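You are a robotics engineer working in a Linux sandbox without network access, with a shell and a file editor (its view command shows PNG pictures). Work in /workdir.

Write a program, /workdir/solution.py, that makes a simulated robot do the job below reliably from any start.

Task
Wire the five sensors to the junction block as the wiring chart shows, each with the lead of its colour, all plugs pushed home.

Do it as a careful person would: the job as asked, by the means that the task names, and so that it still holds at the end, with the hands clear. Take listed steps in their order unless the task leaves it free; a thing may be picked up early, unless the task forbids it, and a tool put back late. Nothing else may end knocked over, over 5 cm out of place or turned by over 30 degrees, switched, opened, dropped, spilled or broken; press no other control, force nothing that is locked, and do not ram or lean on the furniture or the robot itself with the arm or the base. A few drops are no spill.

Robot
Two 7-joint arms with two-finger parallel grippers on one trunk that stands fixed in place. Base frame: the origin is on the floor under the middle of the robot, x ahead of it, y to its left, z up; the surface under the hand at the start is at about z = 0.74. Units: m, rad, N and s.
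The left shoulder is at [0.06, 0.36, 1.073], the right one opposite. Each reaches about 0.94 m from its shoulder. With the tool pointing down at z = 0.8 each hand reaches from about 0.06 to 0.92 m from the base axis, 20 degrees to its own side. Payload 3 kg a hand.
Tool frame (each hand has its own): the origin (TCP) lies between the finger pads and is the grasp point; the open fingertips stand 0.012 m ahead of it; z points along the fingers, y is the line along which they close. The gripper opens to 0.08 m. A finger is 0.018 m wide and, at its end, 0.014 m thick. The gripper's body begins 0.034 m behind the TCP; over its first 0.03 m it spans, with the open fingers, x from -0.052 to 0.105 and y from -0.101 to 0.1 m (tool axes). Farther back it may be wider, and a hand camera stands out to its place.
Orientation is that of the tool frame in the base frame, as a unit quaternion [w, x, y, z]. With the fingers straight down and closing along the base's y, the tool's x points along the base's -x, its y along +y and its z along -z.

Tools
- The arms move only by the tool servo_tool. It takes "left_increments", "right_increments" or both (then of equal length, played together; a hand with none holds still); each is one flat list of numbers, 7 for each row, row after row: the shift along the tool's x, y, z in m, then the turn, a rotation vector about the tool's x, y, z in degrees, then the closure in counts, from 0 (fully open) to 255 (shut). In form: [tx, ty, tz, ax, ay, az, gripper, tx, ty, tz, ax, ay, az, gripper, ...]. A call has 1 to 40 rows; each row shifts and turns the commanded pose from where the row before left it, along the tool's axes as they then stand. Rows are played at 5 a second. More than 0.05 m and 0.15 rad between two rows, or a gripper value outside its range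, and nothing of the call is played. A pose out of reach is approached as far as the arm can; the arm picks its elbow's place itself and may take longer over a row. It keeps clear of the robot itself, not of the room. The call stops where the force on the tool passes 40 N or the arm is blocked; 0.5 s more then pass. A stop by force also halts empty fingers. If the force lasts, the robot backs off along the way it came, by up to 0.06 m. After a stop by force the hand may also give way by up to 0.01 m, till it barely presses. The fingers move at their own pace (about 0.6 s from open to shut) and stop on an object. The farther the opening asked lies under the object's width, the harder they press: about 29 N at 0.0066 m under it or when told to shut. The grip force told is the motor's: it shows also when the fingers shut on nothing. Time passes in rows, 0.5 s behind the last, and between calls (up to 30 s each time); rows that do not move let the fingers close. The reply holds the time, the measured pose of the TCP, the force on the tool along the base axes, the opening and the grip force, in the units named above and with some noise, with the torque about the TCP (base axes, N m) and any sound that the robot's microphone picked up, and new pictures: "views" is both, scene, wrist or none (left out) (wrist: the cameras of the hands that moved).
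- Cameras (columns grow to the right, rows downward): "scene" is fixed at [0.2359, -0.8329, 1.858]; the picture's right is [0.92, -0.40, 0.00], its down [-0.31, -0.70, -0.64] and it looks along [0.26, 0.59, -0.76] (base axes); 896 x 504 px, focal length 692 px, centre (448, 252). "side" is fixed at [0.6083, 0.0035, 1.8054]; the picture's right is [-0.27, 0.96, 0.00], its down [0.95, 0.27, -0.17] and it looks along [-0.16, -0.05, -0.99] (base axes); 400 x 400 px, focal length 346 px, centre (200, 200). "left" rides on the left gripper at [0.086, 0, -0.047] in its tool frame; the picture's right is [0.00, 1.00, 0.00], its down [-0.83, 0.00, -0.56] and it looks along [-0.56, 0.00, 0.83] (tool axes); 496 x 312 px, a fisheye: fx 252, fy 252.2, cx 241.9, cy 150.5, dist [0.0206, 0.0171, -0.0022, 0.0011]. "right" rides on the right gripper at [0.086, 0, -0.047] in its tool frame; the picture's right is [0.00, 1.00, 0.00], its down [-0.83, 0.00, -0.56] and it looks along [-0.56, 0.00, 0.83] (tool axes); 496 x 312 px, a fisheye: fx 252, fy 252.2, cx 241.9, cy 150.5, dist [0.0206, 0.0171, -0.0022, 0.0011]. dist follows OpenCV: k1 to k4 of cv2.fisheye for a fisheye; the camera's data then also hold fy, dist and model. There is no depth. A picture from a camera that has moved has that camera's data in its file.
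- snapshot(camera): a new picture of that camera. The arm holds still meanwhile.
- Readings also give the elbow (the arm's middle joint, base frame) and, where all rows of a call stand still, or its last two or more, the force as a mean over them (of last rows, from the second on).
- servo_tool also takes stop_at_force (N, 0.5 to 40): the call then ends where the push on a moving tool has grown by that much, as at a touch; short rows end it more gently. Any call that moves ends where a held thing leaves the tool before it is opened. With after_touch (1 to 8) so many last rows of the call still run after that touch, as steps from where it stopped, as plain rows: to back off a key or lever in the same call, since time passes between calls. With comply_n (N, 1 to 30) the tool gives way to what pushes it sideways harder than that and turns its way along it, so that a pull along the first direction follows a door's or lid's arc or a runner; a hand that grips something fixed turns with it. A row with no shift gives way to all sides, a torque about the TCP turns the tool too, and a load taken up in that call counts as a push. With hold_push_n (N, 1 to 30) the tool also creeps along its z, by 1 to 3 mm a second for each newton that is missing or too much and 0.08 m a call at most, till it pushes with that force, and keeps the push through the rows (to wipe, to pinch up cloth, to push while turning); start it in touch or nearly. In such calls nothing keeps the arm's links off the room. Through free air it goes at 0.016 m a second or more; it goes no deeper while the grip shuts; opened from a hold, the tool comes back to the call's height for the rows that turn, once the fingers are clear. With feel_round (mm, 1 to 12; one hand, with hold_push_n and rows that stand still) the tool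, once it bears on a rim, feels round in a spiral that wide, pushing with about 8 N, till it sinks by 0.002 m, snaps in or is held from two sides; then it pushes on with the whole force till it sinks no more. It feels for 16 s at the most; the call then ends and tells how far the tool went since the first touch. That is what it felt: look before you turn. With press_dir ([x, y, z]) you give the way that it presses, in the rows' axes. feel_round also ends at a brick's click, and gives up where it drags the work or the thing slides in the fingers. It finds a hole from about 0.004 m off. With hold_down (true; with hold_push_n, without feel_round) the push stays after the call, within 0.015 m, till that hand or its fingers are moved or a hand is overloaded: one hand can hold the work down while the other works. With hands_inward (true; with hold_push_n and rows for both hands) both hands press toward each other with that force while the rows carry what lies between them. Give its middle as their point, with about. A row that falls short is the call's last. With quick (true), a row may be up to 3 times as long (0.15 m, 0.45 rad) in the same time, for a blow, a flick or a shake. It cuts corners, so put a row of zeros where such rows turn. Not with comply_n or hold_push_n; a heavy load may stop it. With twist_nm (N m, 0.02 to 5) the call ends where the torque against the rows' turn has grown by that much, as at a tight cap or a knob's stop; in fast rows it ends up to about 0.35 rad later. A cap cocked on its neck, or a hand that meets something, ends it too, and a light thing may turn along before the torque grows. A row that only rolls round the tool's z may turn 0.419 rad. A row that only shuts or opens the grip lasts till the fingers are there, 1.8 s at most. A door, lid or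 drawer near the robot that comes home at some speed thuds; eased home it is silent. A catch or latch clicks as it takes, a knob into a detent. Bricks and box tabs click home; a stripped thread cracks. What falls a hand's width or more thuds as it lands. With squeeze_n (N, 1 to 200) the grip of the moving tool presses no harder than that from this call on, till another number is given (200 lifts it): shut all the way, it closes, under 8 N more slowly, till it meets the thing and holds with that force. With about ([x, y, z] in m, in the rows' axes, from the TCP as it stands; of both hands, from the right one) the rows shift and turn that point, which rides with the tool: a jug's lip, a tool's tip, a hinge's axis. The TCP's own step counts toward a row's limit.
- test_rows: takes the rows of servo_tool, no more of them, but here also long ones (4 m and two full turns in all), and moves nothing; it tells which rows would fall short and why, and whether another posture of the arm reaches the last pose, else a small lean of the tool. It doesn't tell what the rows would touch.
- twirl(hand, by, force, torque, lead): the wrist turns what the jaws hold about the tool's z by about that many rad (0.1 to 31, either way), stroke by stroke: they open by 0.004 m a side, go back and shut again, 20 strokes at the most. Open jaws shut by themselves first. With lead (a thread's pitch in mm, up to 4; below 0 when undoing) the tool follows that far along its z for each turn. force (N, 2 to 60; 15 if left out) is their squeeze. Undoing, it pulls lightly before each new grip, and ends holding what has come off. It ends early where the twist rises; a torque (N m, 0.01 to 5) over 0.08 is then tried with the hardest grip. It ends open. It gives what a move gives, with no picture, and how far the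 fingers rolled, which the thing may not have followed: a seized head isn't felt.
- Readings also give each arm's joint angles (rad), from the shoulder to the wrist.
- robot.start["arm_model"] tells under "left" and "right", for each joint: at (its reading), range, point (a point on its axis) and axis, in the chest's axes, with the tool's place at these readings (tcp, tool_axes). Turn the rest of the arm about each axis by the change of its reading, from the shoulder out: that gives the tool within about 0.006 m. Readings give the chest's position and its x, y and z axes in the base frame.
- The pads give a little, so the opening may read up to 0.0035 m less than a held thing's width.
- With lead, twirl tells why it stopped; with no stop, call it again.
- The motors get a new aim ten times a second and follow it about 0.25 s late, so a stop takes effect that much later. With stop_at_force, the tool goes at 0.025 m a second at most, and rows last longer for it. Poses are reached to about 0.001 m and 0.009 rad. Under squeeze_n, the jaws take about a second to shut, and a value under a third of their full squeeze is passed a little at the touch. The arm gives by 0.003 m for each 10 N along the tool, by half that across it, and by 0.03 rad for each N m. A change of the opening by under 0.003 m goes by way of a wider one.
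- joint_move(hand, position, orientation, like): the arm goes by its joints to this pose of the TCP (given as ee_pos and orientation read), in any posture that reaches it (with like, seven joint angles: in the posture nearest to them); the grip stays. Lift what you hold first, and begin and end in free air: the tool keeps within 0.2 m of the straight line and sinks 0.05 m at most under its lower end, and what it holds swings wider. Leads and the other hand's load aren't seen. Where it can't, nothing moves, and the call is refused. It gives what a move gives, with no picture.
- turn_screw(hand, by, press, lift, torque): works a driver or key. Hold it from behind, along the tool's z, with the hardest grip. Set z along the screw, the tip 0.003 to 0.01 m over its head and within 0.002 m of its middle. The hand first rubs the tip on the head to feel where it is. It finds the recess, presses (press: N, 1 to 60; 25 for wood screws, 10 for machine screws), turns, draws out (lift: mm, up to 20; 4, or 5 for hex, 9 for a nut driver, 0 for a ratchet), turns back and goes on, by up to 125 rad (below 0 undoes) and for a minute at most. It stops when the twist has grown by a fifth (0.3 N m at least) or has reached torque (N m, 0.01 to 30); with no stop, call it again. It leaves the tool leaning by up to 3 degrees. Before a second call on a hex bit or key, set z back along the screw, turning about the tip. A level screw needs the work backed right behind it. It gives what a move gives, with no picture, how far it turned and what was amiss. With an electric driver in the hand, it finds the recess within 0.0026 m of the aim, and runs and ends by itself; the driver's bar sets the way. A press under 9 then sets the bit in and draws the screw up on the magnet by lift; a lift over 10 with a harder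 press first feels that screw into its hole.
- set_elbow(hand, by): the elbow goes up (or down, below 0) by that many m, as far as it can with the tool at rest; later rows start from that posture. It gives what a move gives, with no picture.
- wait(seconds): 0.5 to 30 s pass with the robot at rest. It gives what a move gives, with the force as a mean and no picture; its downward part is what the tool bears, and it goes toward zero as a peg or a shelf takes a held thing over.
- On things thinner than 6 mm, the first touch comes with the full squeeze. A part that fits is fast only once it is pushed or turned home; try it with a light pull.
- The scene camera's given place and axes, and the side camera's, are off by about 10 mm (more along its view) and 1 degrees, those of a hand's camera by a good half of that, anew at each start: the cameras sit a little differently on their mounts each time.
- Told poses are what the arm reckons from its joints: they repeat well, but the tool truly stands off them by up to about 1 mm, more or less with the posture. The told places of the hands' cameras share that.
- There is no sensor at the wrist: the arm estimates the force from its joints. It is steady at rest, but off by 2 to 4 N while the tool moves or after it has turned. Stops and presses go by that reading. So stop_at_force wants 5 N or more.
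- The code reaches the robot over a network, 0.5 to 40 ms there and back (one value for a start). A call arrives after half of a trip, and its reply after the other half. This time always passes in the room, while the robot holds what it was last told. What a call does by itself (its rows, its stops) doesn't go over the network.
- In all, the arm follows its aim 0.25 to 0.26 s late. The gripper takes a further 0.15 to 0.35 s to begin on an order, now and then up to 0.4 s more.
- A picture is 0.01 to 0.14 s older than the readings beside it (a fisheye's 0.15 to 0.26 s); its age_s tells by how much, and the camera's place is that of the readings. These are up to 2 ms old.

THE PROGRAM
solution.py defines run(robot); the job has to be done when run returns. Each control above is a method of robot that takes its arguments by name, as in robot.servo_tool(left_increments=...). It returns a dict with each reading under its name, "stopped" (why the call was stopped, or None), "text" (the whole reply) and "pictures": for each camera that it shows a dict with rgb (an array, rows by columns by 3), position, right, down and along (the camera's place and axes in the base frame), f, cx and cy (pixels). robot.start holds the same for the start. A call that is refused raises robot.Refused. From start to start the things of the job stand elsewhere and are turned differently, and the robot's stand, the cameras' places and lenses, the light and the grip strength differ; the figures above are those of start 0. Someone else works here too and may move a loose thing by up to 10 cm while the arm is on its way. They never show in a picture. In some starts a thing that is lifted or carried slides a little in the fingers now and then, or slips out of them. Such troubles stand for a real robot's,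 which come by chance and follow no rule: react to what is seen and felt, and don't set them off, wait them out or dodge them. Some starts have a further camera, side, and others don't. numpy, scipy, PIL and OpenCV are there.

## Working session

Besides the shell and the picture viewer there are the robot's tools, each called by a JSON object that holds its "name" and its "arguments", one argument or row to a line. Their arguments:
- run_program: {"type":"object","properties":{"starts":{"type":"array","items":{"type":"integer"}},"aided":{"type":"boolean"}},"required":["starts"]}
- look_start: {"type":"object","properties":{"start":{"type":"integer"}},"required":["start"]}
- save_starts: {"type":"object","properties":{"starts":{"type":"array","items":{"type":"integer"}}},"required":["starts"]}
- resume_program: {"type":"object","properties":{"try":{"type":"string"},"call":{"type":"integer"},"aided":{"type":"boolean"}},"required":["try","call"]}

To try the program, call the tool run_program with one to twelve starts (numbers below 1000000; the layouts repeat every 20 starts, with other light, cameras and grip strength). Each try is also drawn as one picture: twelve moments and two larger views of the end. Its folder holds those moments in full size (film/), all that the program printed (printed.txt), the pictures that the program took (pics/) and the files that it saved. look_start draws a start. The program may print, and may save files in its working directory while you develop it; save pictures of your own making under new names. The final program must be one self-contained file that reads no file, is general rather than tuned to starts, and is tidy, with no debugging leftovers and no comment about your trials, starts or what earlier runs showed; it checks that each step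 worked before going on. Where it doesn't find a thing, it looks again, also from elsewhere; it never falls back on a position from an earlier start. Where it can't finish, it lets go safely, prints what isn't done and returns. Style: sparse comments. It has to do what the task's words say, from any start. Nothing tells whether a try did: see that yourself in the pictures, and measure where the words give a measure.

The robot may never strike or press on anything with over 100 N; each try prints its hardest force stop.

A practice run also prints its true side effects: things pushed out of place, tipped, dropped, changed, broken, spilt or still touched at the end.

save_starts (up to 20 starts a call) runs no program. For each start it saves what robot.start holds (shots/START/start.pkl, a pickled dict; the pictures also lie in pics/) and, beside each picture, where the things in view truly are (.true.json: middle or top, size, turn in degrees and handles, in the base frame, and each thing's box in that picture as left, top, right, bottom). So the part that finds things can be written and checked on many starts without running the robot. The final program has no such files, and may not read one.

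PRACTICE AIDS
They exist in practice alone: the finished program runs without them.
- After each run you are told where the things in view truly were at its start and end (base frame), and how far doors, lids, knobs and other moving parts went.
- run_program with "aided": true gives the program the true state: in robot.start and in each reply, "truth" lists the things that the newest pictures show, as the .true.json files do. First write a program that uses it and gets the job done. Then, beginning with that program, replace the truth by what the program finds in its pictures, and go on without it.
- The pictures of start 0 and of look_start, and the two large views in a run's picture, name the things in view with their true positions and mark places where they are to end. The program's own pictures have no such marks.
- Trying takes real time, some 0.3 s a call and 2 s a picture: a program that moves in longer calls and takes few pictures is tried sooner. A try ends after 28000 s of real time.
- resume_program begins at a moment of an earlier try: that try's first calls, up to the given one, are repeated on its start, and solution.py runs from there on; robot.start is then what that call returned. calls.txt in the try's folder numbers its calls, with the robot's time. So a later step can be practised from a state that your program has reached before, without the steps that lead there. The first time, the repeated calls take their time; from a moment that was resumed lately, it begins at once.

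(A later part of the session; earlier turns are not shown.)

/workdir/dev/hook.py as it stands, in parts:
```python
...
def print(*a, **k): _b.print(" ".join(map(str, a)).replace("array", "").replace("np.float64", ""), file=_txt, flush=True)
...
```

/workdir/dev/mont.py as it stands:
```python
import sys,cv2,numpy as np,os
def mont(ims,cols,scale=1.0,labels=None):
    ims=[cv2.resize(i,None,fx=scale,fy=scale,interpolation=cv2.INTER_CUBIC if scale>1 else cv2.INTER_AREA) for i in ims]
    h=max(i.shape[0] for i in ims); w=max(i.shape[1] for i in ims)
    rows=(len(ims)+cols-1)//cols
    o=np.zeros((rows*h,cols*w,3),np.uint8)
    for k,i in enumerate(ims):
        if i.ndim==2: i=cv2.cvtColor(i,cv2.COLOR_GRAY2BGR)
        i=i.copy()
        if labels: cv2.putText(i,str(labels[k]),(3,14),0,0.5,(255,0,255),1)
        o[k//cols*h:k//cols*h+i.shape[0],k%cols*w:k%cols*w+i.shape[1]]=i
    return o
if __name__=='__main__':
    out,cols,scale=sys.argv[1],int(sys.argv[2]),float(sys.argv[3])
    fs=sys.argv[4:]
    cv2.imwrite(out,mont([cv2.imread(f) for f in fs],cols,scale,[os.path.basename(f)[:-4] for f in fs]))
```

{"name": "run_program", "arguments": {
  "starts": [250,252,253,254,255,256,258,259,260,267,268,277]
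}}

```text
start 250: the program ran to its end; ended at 960 s after 426 calls; force stops 0; side effects: none; picture: runs/040_start250/film.png
truly, at the start (base frame, m): yellow lead middle [0.638, -0.236, 0.743]; yellow plug middle [0.641, -0.121, 0.747], turned 166.0 degrees; yellow plug middle [0.687, -0.133, 0.747], turned -10.0 degrees; orange lead middle [0.51, 0.38, 0.743]; orange plug middle [0.474, 0.272, 0.747], turned 170.0 degrees; orange plug middle [0.522, 0.267, 0.747], turned -3.0 degrees; green lead middle [0.724, 0.421, 0.743]; green plug middle [0.673, 0.319, 0.747], turned 162.0 degrees; green plug middle [0.719, 0.307, 0.747], turned 152.0 degrees; purple lead middle [0.545, -0.195, 0.743]; purple plug middle [0.464, -0.115, 0.747], turned -159.0 degrees; purple plug middle [0.504, -0.088, 0.747], turned 38.0 degrees; black lead middle [0.629, 0.425, 0.743]; black plug middle [0.571, 0.326, 0.747], turned 158.0 degrees; black plug middle [0.617, 0.311, 0.747], turned 148.0 degrees; wiring chart middle [0.882, 0.212, 0.873], turned -99.0 degrees
truly, at the end (base frame, m): yellow lead middle [0.636, 0.16, 0.882]; yellow plug middle [0.532, 0.172, 0.787], turned 72.0 degrees; yellow plug middle [0.712, 0.22, 0.813], turned -102.0 degrees; orange lead middle [0.641, 0.139, 0.897]; orange plug middle [0.582, 0.172, 0.787], turned -110.0 degrees; orange plug middle [0.712, 0.161, 0.813], turned 117.0 degrees; green lead middle [0.633, 0.042, 0.873]; green plug middle [0.712, 0.1, 0.813], turned 29.0 degrees; green plug middle [0.532, 0.076, 0.787], turned -151.0 degrees; purple lead middle [0.644, 0.098, 0.899]; purple plug middle [0.712, 0.041, 0.813], turned -143.0 degrees; purple plug middle [0.582, 0.124, 0.787], turned 90.0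 degrees; black lead middle [0.653, 0.053, 0.881]; black plug middle [0.582, 0.028, 0.787], turned -160.0 degrees; black plug middle [0.712, -0.02, 0.813], turned -79.0 degrees
All five sensors are wired.

start 252: the program ran to its end; ended at 1069 s after 462 calls; force stops 0; side effects: none; picture: runs/040_start252/film.png
truly, at the start (base frame, m): yellow lead middle [0.661, -0.364, 0.743]; yellow plug middle [0.698, -0.256, 0.747], turned 146.0 degrees; yellow plug middle [0.74, -0.281, 0.747], turned -29.0 degrees; orange lead middle [0.564, 0.229, 0.744]; orange plug middle [0.542, 0.116, 0.747], turned 176.0 degrees; orange plug middle [0.567, 0.122, 0.747], turned -10.0 degrees; green lead middle [0.719, 0.265, 0.743]; green plug middle [0.699, 0.153, 0.747], turned 178.0 degrees; green plug middle [0.747, 0.154, 0.747], turned 168.0 degrees; purple lead middle [0.488, -0.379, 0.743]; purple plug middle [0.491, -0.265, 0.747], turned 164.0 degrees; purple plug middle [0.537, -0.276, 0.747], turned -11.0 degrees; black lead middle [0.617, 0.237, 0.744]; black plug middle [0.616, 0.125, 0.747], turned 8.0 degrees; black plug middle [0.661, 0.13, 0.747], turned 13.0 degrees
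truly, at the end (base frame, m): yellow lead middle [0.694, -0.004, 0.855]; yellow plug middle [0.762, 0.07, 0.813], turned 121.0 degrees; yellow plug middle [0.582, 0.022, 0.787], turned -153.0 degrees; orange lead middle [0.705, -0.046, 0.853]; orange plug middle [0.762, 0.01, 0.813], turned 115.0 degrees; orange plug middle [0.632, 0.022, 0.787], turned -168.0 degrees; green lead middle [0.687, -0.099, 0.874]; green plug middle [0.582, -0.074, 0.787], turned -74.0 degrees; green plug middle [0.762, -0.05, 0.813], turned -40.0 degrees; purple lead middle [0.734, -0.011, 0.846]; purple plug middle [0.763, -0.108, 0.814], turned 70.0 degrees; purple plug middle [0.632, -0.025, 0.787], turned -19.0 degrees; black lead middle [0.717, -0.084, 0.846]; black plug middle [0.632, -0.122, 0.787], turned -169.0 degrees; black plug middle [0.762, -0.17, 0.813], turned -83.0 degrees
All five sensors are wired.

start 253: the program ran to its end; ended at 961 s after 420 calls; force stops 0; side effects: none; picture: runs/040_start253/film.png
truly, at the start (base frame, m): yellow lead middle [0.629, -0.264, 0.743]; yellow plug middle [0.572, -0.165, 0.747], turned -165.0 degrees; yellow plug middle [0.618, -0.15, 0.747], turned 20.0 degrees; orange lead middle [0.437, 0.363, 0.743]; orange plug middle [0.42, 0.251, 0.747], turned -180.0 degrees; orange plug middle [0.468, 0.253, 0.747], turned 5.0 degrees; green lead middle [0.629, 0.463, 0.743]; green plug middle [0.602, 0.352, 0.747], turned 174.0 degrees; green plug middle [0.649, 0.35, 0.747], turned 164.0 degrees; purple lead middle [0.521, -0.182, 0.743]; purple plug middle [0.464, -0.083, 0.747], turned -165.0 degrees; purple plug middle [0.509, -0.068, 0.747], turned 20.0 degrees; black lead middle [0.525, 0.433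, 0.743]; black plug middle [0.476, 0.33, 0.747], turned 162.0 degrees; black plug middle [0.522, 0.319, 0.747], turned 151.0 degrees; wiring chart middle [0.848, 0.107, 0.873], turned -80.0 degrees
truly, at the end (base frame, m): yellow lead middle [0.566, 0.22, 0.889]; yellow plug middle [0.662, 0.22, 0.813], turned -146.0 degrees; yellow plug middle [0.482, 0.172, 0.787], turned -13.0 degrees; orange lead middle [0.605, 0.115, 0.879]; orange plug middle [0.662, 0.16, 0.813], turned 104.0 degrees; orange plug middle [0.532, 0.172, 0.787], turned -171.0 degrees; green lead middle [0.572, 0.063, 0.893]; green plug middle [0.482, 0.076, 0.787], turned -103.0 degrees; green plug middle [0.662, 0.1, 0.813], turned 117.0 degrees; purple lead middle [0.584, 0.079, 0.894]; purple plug middle [0.532, 0.124, 0.787], turned -161.0 degrees; purple plug middle [0.662, 0.04, 0.813], turned 75.0 degrees; black lead middle [0.587, 0.015, 0.903]; black plug middle [0.662, -0.02, 0.813], turned -40.0 degrees; black plug middle [0.532, 0.028, 0.787], turned 113.0 degrees
Setback: the lead has slipped
Setback: the lead has slipped
All five sensors are wired.

start 254: the program ran to its end; ended at 1875 s after 797 calls; force stops 1, the hardest at 40 N; side effects: none; picture: runs/040_start254/film.png
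truly, at the start (base frame, m): yellow lead middle [0.583, -0.387, 0.743]; yellow plug middle [0.544, -0.28, 0.747], turned -175.0 degrees; yellow plug middle [0.592, -0.273, 0.747], turned 10.0 degrees; orange lead middle [0.414, 0.249, 0.743]; orange plug middle [0.373, 0.142, 0.747], turned 167.0 degrees; orange plug middle [0.421, 0.135, 0.747], turned -6.0 degrees; green lead middle [0.696, 0.289, 0.743]; green plug middle [0.676, 0.176, 0.747], turned -13.0 degrees; green plug middle [0.722, 0.179, 0.747], turned 157.0 degrees; purple lead middle [0.467, -0.398, 0.743]; purple plug middle [0.428, -0.291, 0.747], turned -175.0 degrees; purple plug middle [0.475, -0.284, 0.747], turned 10.0 degrees; black lead middle [0.667, 0.239, 0.745]; black plug middle [0.581, 0.166, 0.747], turned -39.0 degrees; black plug middle [0.618, 0.134, 0.747], turned -33.0 degrees
truly, at the end (base frame, m): yellow lead middle [0.603, 0.006, 0.842]; yellow plug middle [0.482, 0.022, 0.787], turned 57.0 degrees; yellow plug middle [0.662, 0.07, 0.813], turned 13.0 degrees; orange lead middle [0.639, 0.048, 0.804]; orange plug middle [0.532, 0.023, 0.787], turned -106.0 degrees; orange plug middle [0.661, 0.01, 0.814], turned -111.0 degrees; green lead middle [0.581, -0.11, 0.864]; green plug middle [0.482, -0.074, 0.787], turned 4.0 degrees; green plug middle [0.662, -0.05, 0.814], turned -98.0 degrees; purple lead middle [0.636, -0.021, 0.821]; purple plug middle [0.662, -0.109, 0.813], turned 65.0 degrees; purple plug middle [0.533, -0.026, 0.787], turned -15.0 degrees; black lead middle [0.625, -0.089, 0.826]; black plug middle [0.532, -0.121, 0.787], turned 124.0 degrees; black plug middle [0.662, -0.169, 0.814], turned -35.0 degrees
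Setback: the lead has slipped
Setback: a plug of lead B3 to X7 did not go in
Setback: a plug of lead B3 to X7 did not go in
Setback: a plug of lead B3 to X7 did not go in
All five sensors are wired.

start 255: the program ran to its end; ended at 917 s after 385 calls; force stops 0; side effects: none; picture: runs/040_start255/film.png
truly, at the start (base frame, m): yellow lead middle [0.6, -0.275, 0.743]; yellow plug middle [0.627, -0.165, 0.747], turned 152.0 degrees; yellow plug middle [0.671, -0.184, 0.747], turned -25.0 degrees; orange lead middle [0.458, 0.282, 0.743]; orange plug middle [0.385, 0.194, 0.747], turned 149.0 degrees; orange plug middle [0.428, 0.172, 0.747], turned -24.0 degrees; green lead middle [0.687, 0.406, 0.743]; green plug middle [0.659, 0.295, 0.747], turned 174.0 degrees; green plug middle [0.706, 0.293, 0.747], turned 164.0 degrees; purple lead middle [0.566, -0.328, 0.745]; purple plug middle [0.498, -0.234, 0.747], turned 26.0 degrees; purple plug middle [0.544, -0.217, 0.747], turned 9.0 degrees; black lead middle [0.503, 0.338, 0.745]; black plug middle [0.483, 0.226, 0.747], turned -5.0 degrees; black plug middle [0.533, 0.227, 0.747], turned 4.0 degrees
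truly, at the end (base frame, m): yellow lead middle [0.579, 0.115, 0.888]; yellow plug middle [0.481, 0.123, 0.788], turned -1.0 degrees; yellow plug middle [0.662, 0.17, 0.813], turned -110.0 degrees; orange lead middle [0.603, 0.061, 0.873]; orange plug middle [0.662, 0.111, 0.813], turned 112.0 degrees; orange plug middle [0.532, 0.122, 0.787], turned -171.0 degrees; green lead middle [0.579, 0.011, 0.892]; green plug middle [0.482, 0.026, 0.787], turned -56.0 degrees; green plug middle [0.662, 0.05, 0.813], turned -91.0 degrees; purple lead middle [0.615, 0.074, 0.883]; purple plug middle [0.532, 0.075, 0.787], turned -166.0 degrees; purple plug middle [0.662, -0.01, 0.813], turned 84.0 degrees; black lead middle [0.6, -0.04, 0.903]; black plug middle [0.662, -0.07, 0.813], turned -20.0 degrees; black plug middle [0.532, -0.022, 0.787], turned -152.0 degrees
All five sensors are wired.

start 256: the program ran to its end; ended at 1031 s after 445 calls; force stops 0; side effects: none; picture: runs/040_start256/film.png
truly, at the start (base frame, m): yellow lead middle [0.539, -0.325, 0.743]; yellow plug middle [0.48, -0.227, 0.747], turned -164.0 degrees; yellow plug middle [0.526, -0.212, 0.747], turned 21.0 degrees; orange lead middle [0.352, 0.215, 0.746]; orange plug middle [0.314, 0.107, 0.747], turned -8.0 degrees; orange plug middle [0.357, 0.102, 0.747], turned -9.0 degrees; green lead middle [0.638, 0.347, 0.743]; green plug middle [0.601, 0.239, 0.747], turned 169.0 degrees; green plug middle [0.648, 0.233, 0.747], turned 159.0 degrees; purple lead middle [0.456, -0.321, 0.743]; purple plug middle [0.383, -0.232, 0.747], turned -155.0 degrees; purple plug middle [0.426, -0.21, 0.747], turned 29.0 degrees; black lead middle [0.417, 0.268, 0.745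]; black plug middle [0.468, 0.173, 0.747], turned 30.0 degrees; black plug middle [0.499, 0.185, 0.747], turned 35.0 degrees; wiring chart middle [0.776, -0.086, 0.873], turned -81.0 degrees
truly, at the end (base frame, m): yellow lead middle [0.519, 0.111, 0.893]; yellow plug middle [0.612, 0.12, 0.813], turned -147.0 degrees; yellow plug middle [0.432, 0.072, 0.787], turned -23.0 degrees; orange lead middle [0.552, 0.004, 0.854]; orange plug middle [0.612, 0.06, 0.813], turned 65.0 degrees; orange plug middle [0.482, 0.072, 0.787], turned 179.0 degrees; green lead middle [0.528, -0.053, 0.882]; green plug middle [0.432, -0.024, 0.787], turned -77.0 degrees; green plug middle [0.612, 0.0, 0.814], turned -61.0 degrees; purple lead middle [0.585, 0.019, 0.83]; purple plug middle [0.612, -0.06, 0.813], turned 67.0 degrees; purple plug middle [0.482, 0.024, 0.787], turned -119.0 degrees; black lead middle [0.578, -0.041, 0.848]; black plug middle [0.482, -0.072, 0.787], turned 160.0 degrees; black plug middle [0.612, -0.119, 0.814], turned -120.0 degrees
Setback: the lead has slipped
All five sensors are wired.

start 258: the program ran to its end; ended at 1018 s after 436 calls; force stops 0; side effects: none; picture: runs/040_start258/film.png
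truly, at the start (base frame, m): yellow lead middle [0.588, -0.316, 0.743]; yellow plug middle [0.605, -0.203, 0.747], turned 157.0 degrees; yellow plug middle [0.65, -0.219, 0.747], turned -18.0 degrees; orange lead middle [0.401, 0.234, 0.744]; orange plug middle [0.375, 0.125, 0.747], turned 179.0 degrees; orange plug middle [0.415, 0.122, 0.747], turned 176.0 degrees; green lead middle [0.661, 0.328, 0.743]; green plug middle [0.635, 0.217, 0.747], turned 175.0 degrees; green plug middle [0.683, 0.216, 0.747], turned 165.0 degrees; purple lead middle [0.462, -0.32, 0.743]; purple plug middle [0.462, -0.206, 0.747], turned 165.0 degrees; purple plug middle [0.509, -0.216, 0.747], turned -10.0 degrees; black lead middle [0.438, 0.308, 0.743]; black plug middle [0.39, 0.203, 0.747], turned -7.0 degrees; black plug middle [0.448, 0.193, 0.747], turned 168.0 degrees
truly, at the end (base frame, m): yellow lead middle [0.587, 0.052, 0.874]; yellow plug middle [0.662, 0.12, 0.813], turned 146.0 degrees; yellow plug middle [0.482, 0.072, 0.787], turned -180.0 degrees; orange lead middle [0.589, 0.024, 0.889]; orange plug middle [0.532, 0.072, 0.787], turned -105.0 degrees; orange plug middle [0.662, 0.06, 0.813], turned 107.0 degrees; green lead middle [0.579, -0.043, 0.889]; green plug middle [0.482, -0.024, 0.787], turned -61.0 degrees; green plug middle [0.662, 0.0, 0.813], turned -97.0 degrees; purple lead middle [0.636, 0.032, 0.829]; purple plug middle [0.662, -0.06, 0.813], turned 71.0 degrees; purple plug middle [0.532, 0.024, 0.787], turned -4.0 degrees; black lead middle [0.622, -0.048, 0.854]; black plug middle [0.532, -0.072, 0.787], turned -173.0 degrees; black plug middle [0.662, -0.12, 0.813], turned -144.0 degrees
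All five sensors are wired.

start 259: the program ran to its end; ended at 1129 s after 486 calls; force stops 0; side effects: none; picture: runs/040_start259/film.png
truly, at the start (base frame, m): yellow lead middle [0.707, -0.295, 0.743]; yellow plug middle [0.651, -0.195, 0.747], turned -171.0 degrees; yellow plug middle [0.697, -0.181, 0.747], turned 20.0 degrees; orange lead middle [0.445, 0.275, 0.743]; orange plug middle [0.485, 0.169, 0.747], turned -147.0 degrees; orange plug middle [0.526, 0.195, 0.747], turned -147.0 degrees; green lead middle [0.756, 0.262, 0.743]; green plug middle [0.736, 0.15, 0.747], turned 178.0 degrees; green plug middle [0.784, 0.151, 0.747], turned 168.0 degrees; purple lead middle [0.648, -0.376, 0.743]; purple plug middle [0.636, -0.262, 0.747], turned 166.0 degrees; purple plug middle [0.686, -0.267, 0.747], turned -169.0 degrees; black lead middle [0.51, 0.238, 0.743]; black plug middle [0.541, 0.128, 0.747], turned -156.0 degrees; black plug middle [0.583, 0.151, 0.747], turned -169.0 degrees; wiring chart middle [0.918, -0.113, 0.873], turned -89.0 degrees
truly, at the end (base frame, m): yellow lead middle [0.689, -0.004, 0.867]; yellow plug middle [0.582, 0.022, 0.787], turned -11.0 degrees; yellow plug middle [0.762, 0.07, 0.813], turned -116.0 degrees; orange lead middle [0.706, -0.044, 0.857]; orange plug middle [0.762, 0.01, 0.813], turned 121.0 degrees; orange plug middle [0.632, 0.022, 0.787], turned -158.0 degrees; green lead middle [0.68, -0.1, 0.885]; green plug middle [0.582, -0.074, 0.787], turned -74.0 degrees; green plug middle [0.762, -0.05, 0.813], turned -54.0 degrees; purple lead middle [0.731, -0.02, 0.828]; purple plug middle [0.762, -0.109, 0.813], turned 140.0 degrees; purple plug middle [0.632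, -0.026, 0.787], turned -12.0 degrees; black lead middle [0.693, -0.157, 0.901]; black plug middle [0.762, -0.169, 0.813], turned -35.0 degrees; black plug middle [0.632, -0.122, 0.787], turned -164.0 degrees
All five sensors are wired.

start 260: the program ran to its end; ended at 986 s after 424 calls; force stops 0; side effects: none; picture: runs/040_start260/film.png
truly, at the start (base frame, m): yellow lead middle [0.555, -0.387, 0.743]; yellow plug middle [0.563, -0.273, 0.747], turned 161.0 degrees; yellow plug middle [0.609, -0.286, 0.747], turned -14.0 degrees; orange lead middle [0.451, 0.145, 0.743]; orange plug middle [0.38, 0.063, 0.747], turned 156.0 degrees; orange plug middle [0.422, 0.03, 0.747], turned 151.0 degrees; green lead middle [0.785, 0.236, 0.743]; green plug middle [0.719, 0.142, 0.747], turned 153.0 degrees; green plug middle [0.763, 0.123, 0.747], turned 143.0 degrees; purple lead middle [0.385, -0.298, 0.743]; purple plug middle [0.424, -0.191, 0.747], turned 145.0 degrees; purple plug middle [0.465, -0.216, 0.747], turned -30.0 degrees; black lead middle [0.45, 0.242, 0.745]; black plug middle [0.386, 0.146, 0.747], turned 159.0 degrees; black plug middle [0.441, 0.127, 0.747], turned 172.0 degrees; wiring chart middle [0.848, -0.131, 0.873], turned -88.0 degrees
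truly, at the end (base frame, m): yellow lead middle [0.581, 0.016, 0.893]; yellow plug middle [0.482, 0.022, 0.787], turned -72.0 degrees; yellow plug middle [0.662, 0.07, 0.813], turned 11.0 degrees; orange lead middle [0.592, -0.034, 0.88]; orange plug middle [0.662, 0.01, 0.813], turned 23.0 degrees; orange plug middle [0.532, 0.022, 0.787], turned -172.0 degrees; green lead middle [0.565, -0.087, 0.894]; green plug middle [0.482, -0.074, 0.787], turned -134.0 degrees; green plug middle [0.662, -0.05, 0.813], turned 68.0 degrees; purple lead middle [0.583, -0.09, 0.892]; purple plug middle [0.531, -0.026, 0.788], turned 18.0 degrees; purple plug middle [0.662, -0.11, 0.813], turned 130.0 degrees; black lead middle [0.6, -0.141, 0.904]; black plug middle [0.662, -0.17, 0.813], turned -19.0 degrees; black plug middle [0.532, -0.122, 0.787], turned -177.0 degrees
All five sensors are wired.

start 267: the program ran to its end; ended at 933 s after 400 calls; force stops 0; side effects: none; picture: runs/040_start267/film.png
truly, at the start (base frame, m): yellow lead middle [0.657, -0.306, 0.743]; yellow plug middle [0.579, -0.223, 0.747], turned -151.0 degrees; yellow plug middle [0.62, -0.198, 0.747], turned 33.0 degrees; orange lead middle [0.47, 0.292, 0.743]; orange plug middle [0.426, 0.188, 0.747], turned 165.0 degrees; orange plug middle [0.473, 0.179, 0.747], turned -8.0 degrees; green lead middle [0.597, 0.396, 0.745]; green plug middle [0.589, 0.284, 0.747], turned -134.0 degrees; green plug middle [0.638, 0.287, 0.748], turned -38.0 degrees; purple lead middle [0.495, -0.299, 0.743]; purple plug middle [0.453, -0.192, 0.747], turned -173.0 degrees; purple plug middle [0.5, -0.185, 0.747], turned 12.0 degrees; black lead middle [0.599, 0.3, 0.743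]; black plug middle [0.523, 0.214, 0.747], turned 149.0 degrees; black plug middle [0.565, 0.191, 0.747], turned 146.0 degrees; wiring chart middle [0.848, 0.131, 0.873], turned -75.0 degrees
truly, at the end (base frame, m): yellow lead middle [0.581, 0.062, 0.889]; yellow plug middle [0.482, 0.072, 0.787], turned -14.0 degrees; yellow plug middle [0.662, 0.12, 0.813], turned -100.0 degrees; orange lead middle [0.588, 0.034, 0.895]; orange plug middle [0.532, 0.072, 0.787], turned -114.0 degrees; orange plug middle [0.662, 0.06, 0.813], turned 113.0 degrees; green lead middle [0.563, -0.016, 0.896]; green plug middle [0.482, -0.024, 0.787], turned -106.0 degrees; green plug middle [0.662, 0.0, 0.813], turned 66.0 degrees; purple lead middle [0.599, -0.016, 0.904]; purple plug middle [0.532, 0.024, 0.787], turned -49.0 degrees; purple plug middle [0.662, -0.06, 0.813], turned 160.0 degrees; black lead middle [0.607, -0.06, 0.894]; black plug middle [0.532, -0.072, 0.787], turned -163.0 degrees; black plug middle [0.662, -0.12, 0.813], turned -78.0 degrees
All five sensors are wired.

start 268: the program ran to its end; ended at 1485 s after 626 calls; force stops 0; side effects: none; picture: runs/040_start268/film.png
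truly, at the start (base frame, m): yellow lead middle [0.587, -0.305, 0.745]; yellow plug middle [0.612, -0.195, 0.747], turned 156.0 degrees; yellow plug middle [0.656, -0.213, 0.747], turned 155.0 degrees; orange lead middle [0.433, 0.284, 0.743]; orange plug middle [0.464, 0.174, 0.747], turned -156.0 degrees; orange plug middle [0.506, 0.197, 0.747], turned 31.0 degrees; green lead middle [0.714, 0.328, 0.745]; green plug middle [0.677, 0.219, 0.747], turned -10.0 degrees; green plug middle [0.725, 0.214, 0.747], turned -7.0 degrees; purple lead middle [0.514, -0.358, 0.744]; purple plug middle [0.422, -0.294, 0.747], turned 45.0 degrees; purple plug middle [0.436, -0.279, 0.747], turned 55.0 degrees; black lead middle [0.668, 0.239, 0.743]; black plug middle [0.61, 0.141, 0.747], turned 157.0 degrees; black plug middle [0.655, 0.126, 0.747], turned -14.0 degrees
truly, at the end (base frame, m): yellow lead middle [0.632, 0.077, 0.821]; yellow plug middle [0.532, 0.022, 0.787], turned -97.0 degrees; yellow plug middle [0.712, 0.07, 0.813], turned 37.0 degrees; orange lead middle [0.664, 0.059, 0.824]; orange plug middle [0.582, 0.022, 0.787], turned 159.0 degrees; orange plug middle [0.712, 0.01, 0.813], turned 40.0 degrees; green lead middle [0.627, -0.104, 0.881]; green plug middle [0.712, -0.05, 0.813], turned 120.0 degrees; green plug middle [0.532, -0.074, 0.787], turned 104.0 degrees; purple lead middle [0.682, -0.04, 0.84]; purple plug middle [0.581, -0.026, 0.788], turned -104.0 degrees; purple plug middle [0.712, -0.11, 0.813], turned -131.0 degrees; black lead middle [0.683, -0.104, 0.857]; black plug middle [0.582, -0.122, 0.787], turned -177.0 degrees; black plug middle [0.712, -0.17, 0.813], turned -77.0 degrees
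Setback: a plug of lead B3 to X7 lies badly in the hand
All five sensors are wired.

start 277: the program ran to its end; ended at 995 s after 423 calls; force stops 0; side effects: none; picture: runs/040_start277/film.png
truly, at the start (base frame, m): yellow lead middle [0.566, -0.395, 0.743]; yellow plug middle [0.536, -0.285, 0.747], turned -180.0 degrees; yellow plug middle [0.584, -0.282, 0.747], turned 5.0 degrees; orange lead middle [0.308, 0.195, 0.743]; orange plug middle [0.351, 0.089, 0.747], turned -146.0 degrees; orange plug middle [0.39, 0.116, 0.747], turned -146.0 degrees; green lead middle [0.601, 0.276, 0.743]; green plug middle [0.617, 0.163, 0.747], turned -164.0 degrees; green plug middle [0.662, 0.18, 0.747], turned -174.0 degrees; purple lead middle [0.494, -0.408, 0.743]; purple plug middle [0.439, -0.308, 0.747], turned -166.0 degrees; purple plug middle [0.484, -0.294, 0.747], turned 19.0 degrees; black lead middle [0.503, 0.288, 0.743]; black plug middle [0.448, 0.187, 0.747], turned 159.0 degrees; black plug middle [0.494, 0.173, 0.747], turned 149.0 degrees; wiring chart middle [0.84, 0.068, 0.873], turned -92.0 degrees
truly, at the end (base frame, m): yellow lead middle [0.52, 0.055, 0.895]; yellow plug middle [0.612, 0.07, 0.813], turned -161.0 degrees; yellow plug middle [0.432, 0.022, 0.787], turned -18.0 degrees; orange lead middle [0.557, 0.055, 0.859]; orange plug middle [0.482, 0.022, 0.787], turned -137.0 degrees; orange plug middle [0.612, 0.01, 0.813], turned 29.0 degrees; green lead middle [0.529, -0.1, 0.888]; green plug middle [0.612, -0.05, 0.813], turned 72.0 degrees; green plug middle [0.432, -0.074, 0.787], turned 112.0 degrees; purple lead middle [0.55, -0.041, 0.898]; purple plug middle [0.482, -0.026, 0.787],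 turned -72.0 degrees; purple plug middle [0.612, -0.11, 0.813], turned 71.0 degrees; black lead middle [0.545, -0.151, 0.903]; black plug middle [0.612, -0.17, 0.813], turned -15.0 degrees; black plug middle [0.482, -0.122, 0.787], turned -176.0 degrees
All five sensors are wired.
```

```bash
cd /workdir/runs/040_start254; cp /workdir/solution.py /workdir/dev/final_040.py; grep -vE "^[0-9]+ [0-9.]+ s (servo_tool|snapshot|joint_move|set_elbow)$" calls.txt | cut -c1-260 | head -40; ls film | head -20; ls pics | wc -l; ls pics | tail -4
```

```text
00_0s.png
01_48s.png
02_108s.png
03_187s.png
04_300s.png
05_422s.png
06_657s.png
07_864s.png
08_1065s.png
09_1321s.png
10_1550s.png
11_1875s.png
484
857_left.json
857_left.png
859_left.json
859_left.png
```

View /workdir/runs/040_start254/film.png

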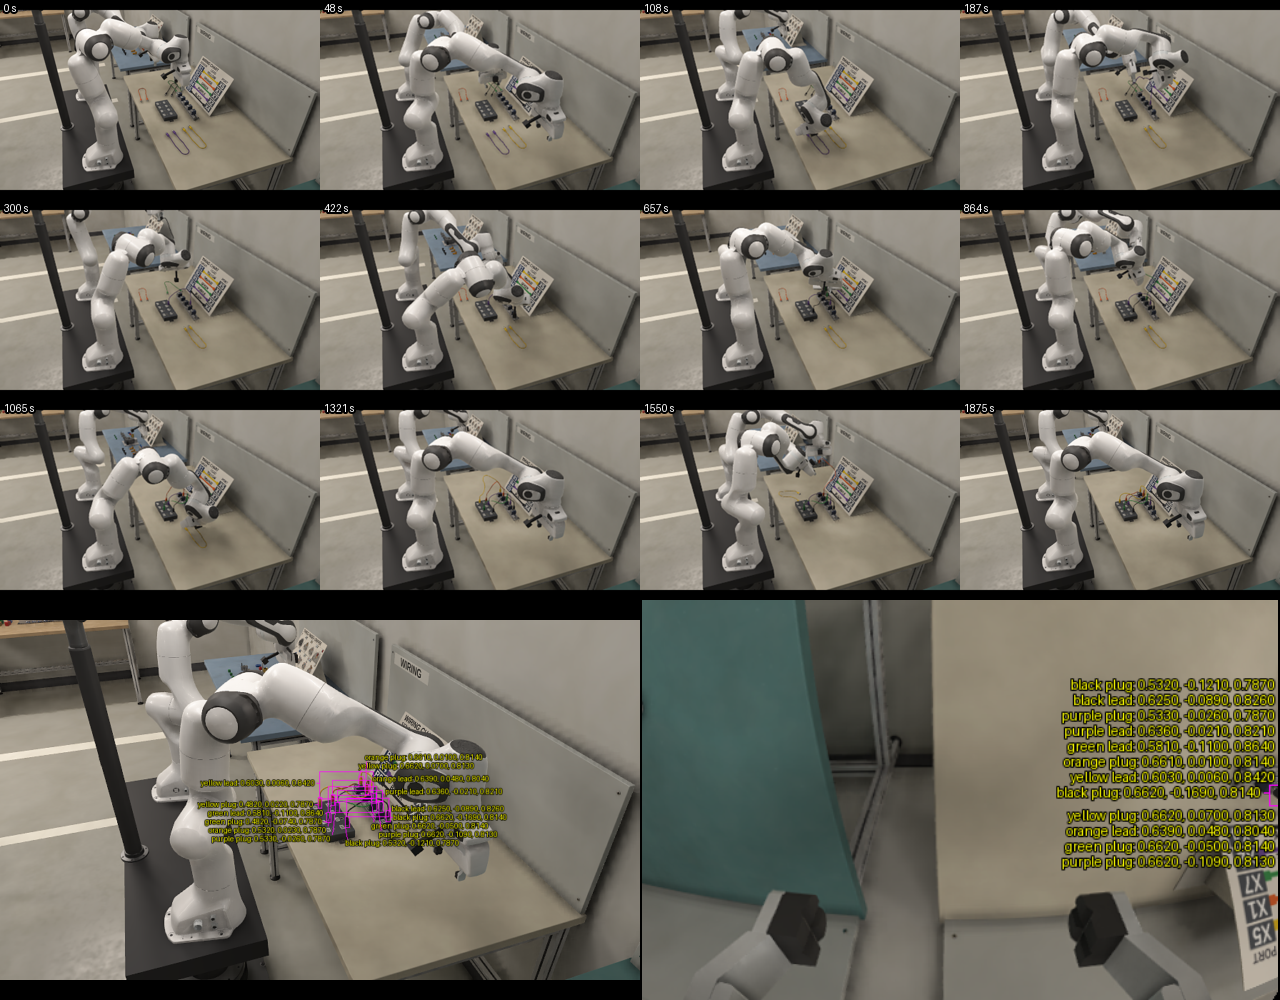

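```bash
cd /workdir/dev; cat > pv.py <<'EOF'
import sys,glob,json,cv2,numpy as np
from mont import mont
d='/workdir/runs/'+sys.argv[1]
calls=[l.split() for l in open(d+'/calls.txt') if l.split()[-1]=='snapshot']
P=sorted(p for p in glob.glob(d+'/pics/*.png') if not p.split('/')[-1].startswith('000'))
if len(sys.argv)==2:
    print(len(P),len(calls)); print(' '.join('%s:%.0f%s'%(c[0],float(c[1]),p.split('_')[-1][0]) for c,p in zip(calls,P)))
else:
    S=[(c,p) for c,p in zip(calls,P) if c[0] in sys.argv[2:]]
    cv2.imwrite('../v/a.png',mont([cv2.imread(p) for c,p in S],3,1.0,['%s %s'%(c[0],c[1]) for c,p in S]))
EOF
python3 pv.py 040_start254
```

```text
238 238
3:6r 5:8r 7:12r 9:14r 11:18r 13:22r 15:25r 17:28r 19:30r 21:32r 25:42l 27:45l 29:48l 31:52l 33:55l 35:58l 37:60l 39:62l 41:71l 45:95r 47:98r 49:100r 51:108r 59:131l 60:132l 62:134l 63:135l 69:152r 70:152l 72:154r 73:155l 84:187l 85:187r 87:189l 88:189r 101:234l 103:237l 105:239l 107:248l 115:269r 116:270r 118:272r 119:273r 127:291r 128:292r 130:294r 131:295r 140:320l 141:320l 143:323l 144:323l 150:341r 151:341l 153:343r 154:343l 161:367r 162:367r 164:370r 165:370r 173:390r 174:391r 176:393r 177:394r 183:412r 184:412l 186:414r 187:415l 198:448l 199:448r 201:450l 202:450r 219:507l 221:509l 223:512l 225:518l 233:541r 234:541r 236:544r 237:544r 245:563r 246:564r 248:566r 249:567r 258:592l 259:593l 261:595l 262:596l 268:613l 269:613r 271:615l 272:615r 282:647l 283:647r 285:649l 286:649r 296:688l 297:688r 299:690l 300:690r 315:736l 316:736l 318:739l 319:739l 328:765r 329:766r 331:768r 332:769r 340:788r 341:789r 343:792r 344:792r 350:810l 351:810r 353:812l 354:812r 370:865r 371:865l 373:868r 374:868l 387:911l 389:914l 391:916l 393:922l 401:944r 402:945r 404:948r 405:948r 411:966l 412:966r 414:968l 415:969r 426:1002r 427:1002l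 429:1005r 430:1005l 443:1049r 445:1051r 447:1053r 449:1059r 457:1082l 458:1082l 460:1085l 461:1085l 469:1104l 470:1105l 472:1108l 473:1108l 479:1126l 480:1126r 482:1128l 483:1128r 494:1160r 495:1160l 497:1162r 498:1162l 510:1200r 512:1202r 514:1205r 518:1217l 520:1219l 522:1221l 546:1299r 548:1301r 550:1303r 553:1311l 555:1313l 557:1315l 571:1361r 573:1363r 575:1366r 578:1373l 580:1375l 582:1377l 596:1424r 598:1426r 600:1429r 603:1436l 605:1438l 607:1440l 618:1475r 619:1476r 621:1478r 622:1479r 630:1498r 631:1498r 633:1501r 634:1501r 640:1520r 641:1520l 643:1522r 644:1522l 655:1555l 656:1555r 658:1557l 659:1557r 670:1592r 672:1595r 674:1597r 677:1605l 679:1606l 681:1609l 684:1618r 686:1621r 688:1623r 690:1625r 692:1627r 694:1630r 696:1633r 698:1635r 700:1637r 704:1648l 706:1651l 708:1654l 710:1659l 718:1682r 719:1683r 721:1685r 722:1686r 728:1703l 729:1703r 731:1705l 732:1705r 745:1747r 746:1747l 748:1749r 749:1749l 760:1785r 762:1787r 764:1790r 768:1802l 770:1804l 772:1806l 785:1853r 787:1855r 789:1858r 792:1865l 794:1867l 796:1869l
```

```bash
cd /workdir/dev; python3 pv.py 040_start254 282 283 296 297 315 316 510 518 546 553 571 578 596 603 670 677 785 792
```

```text
(no output)
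```

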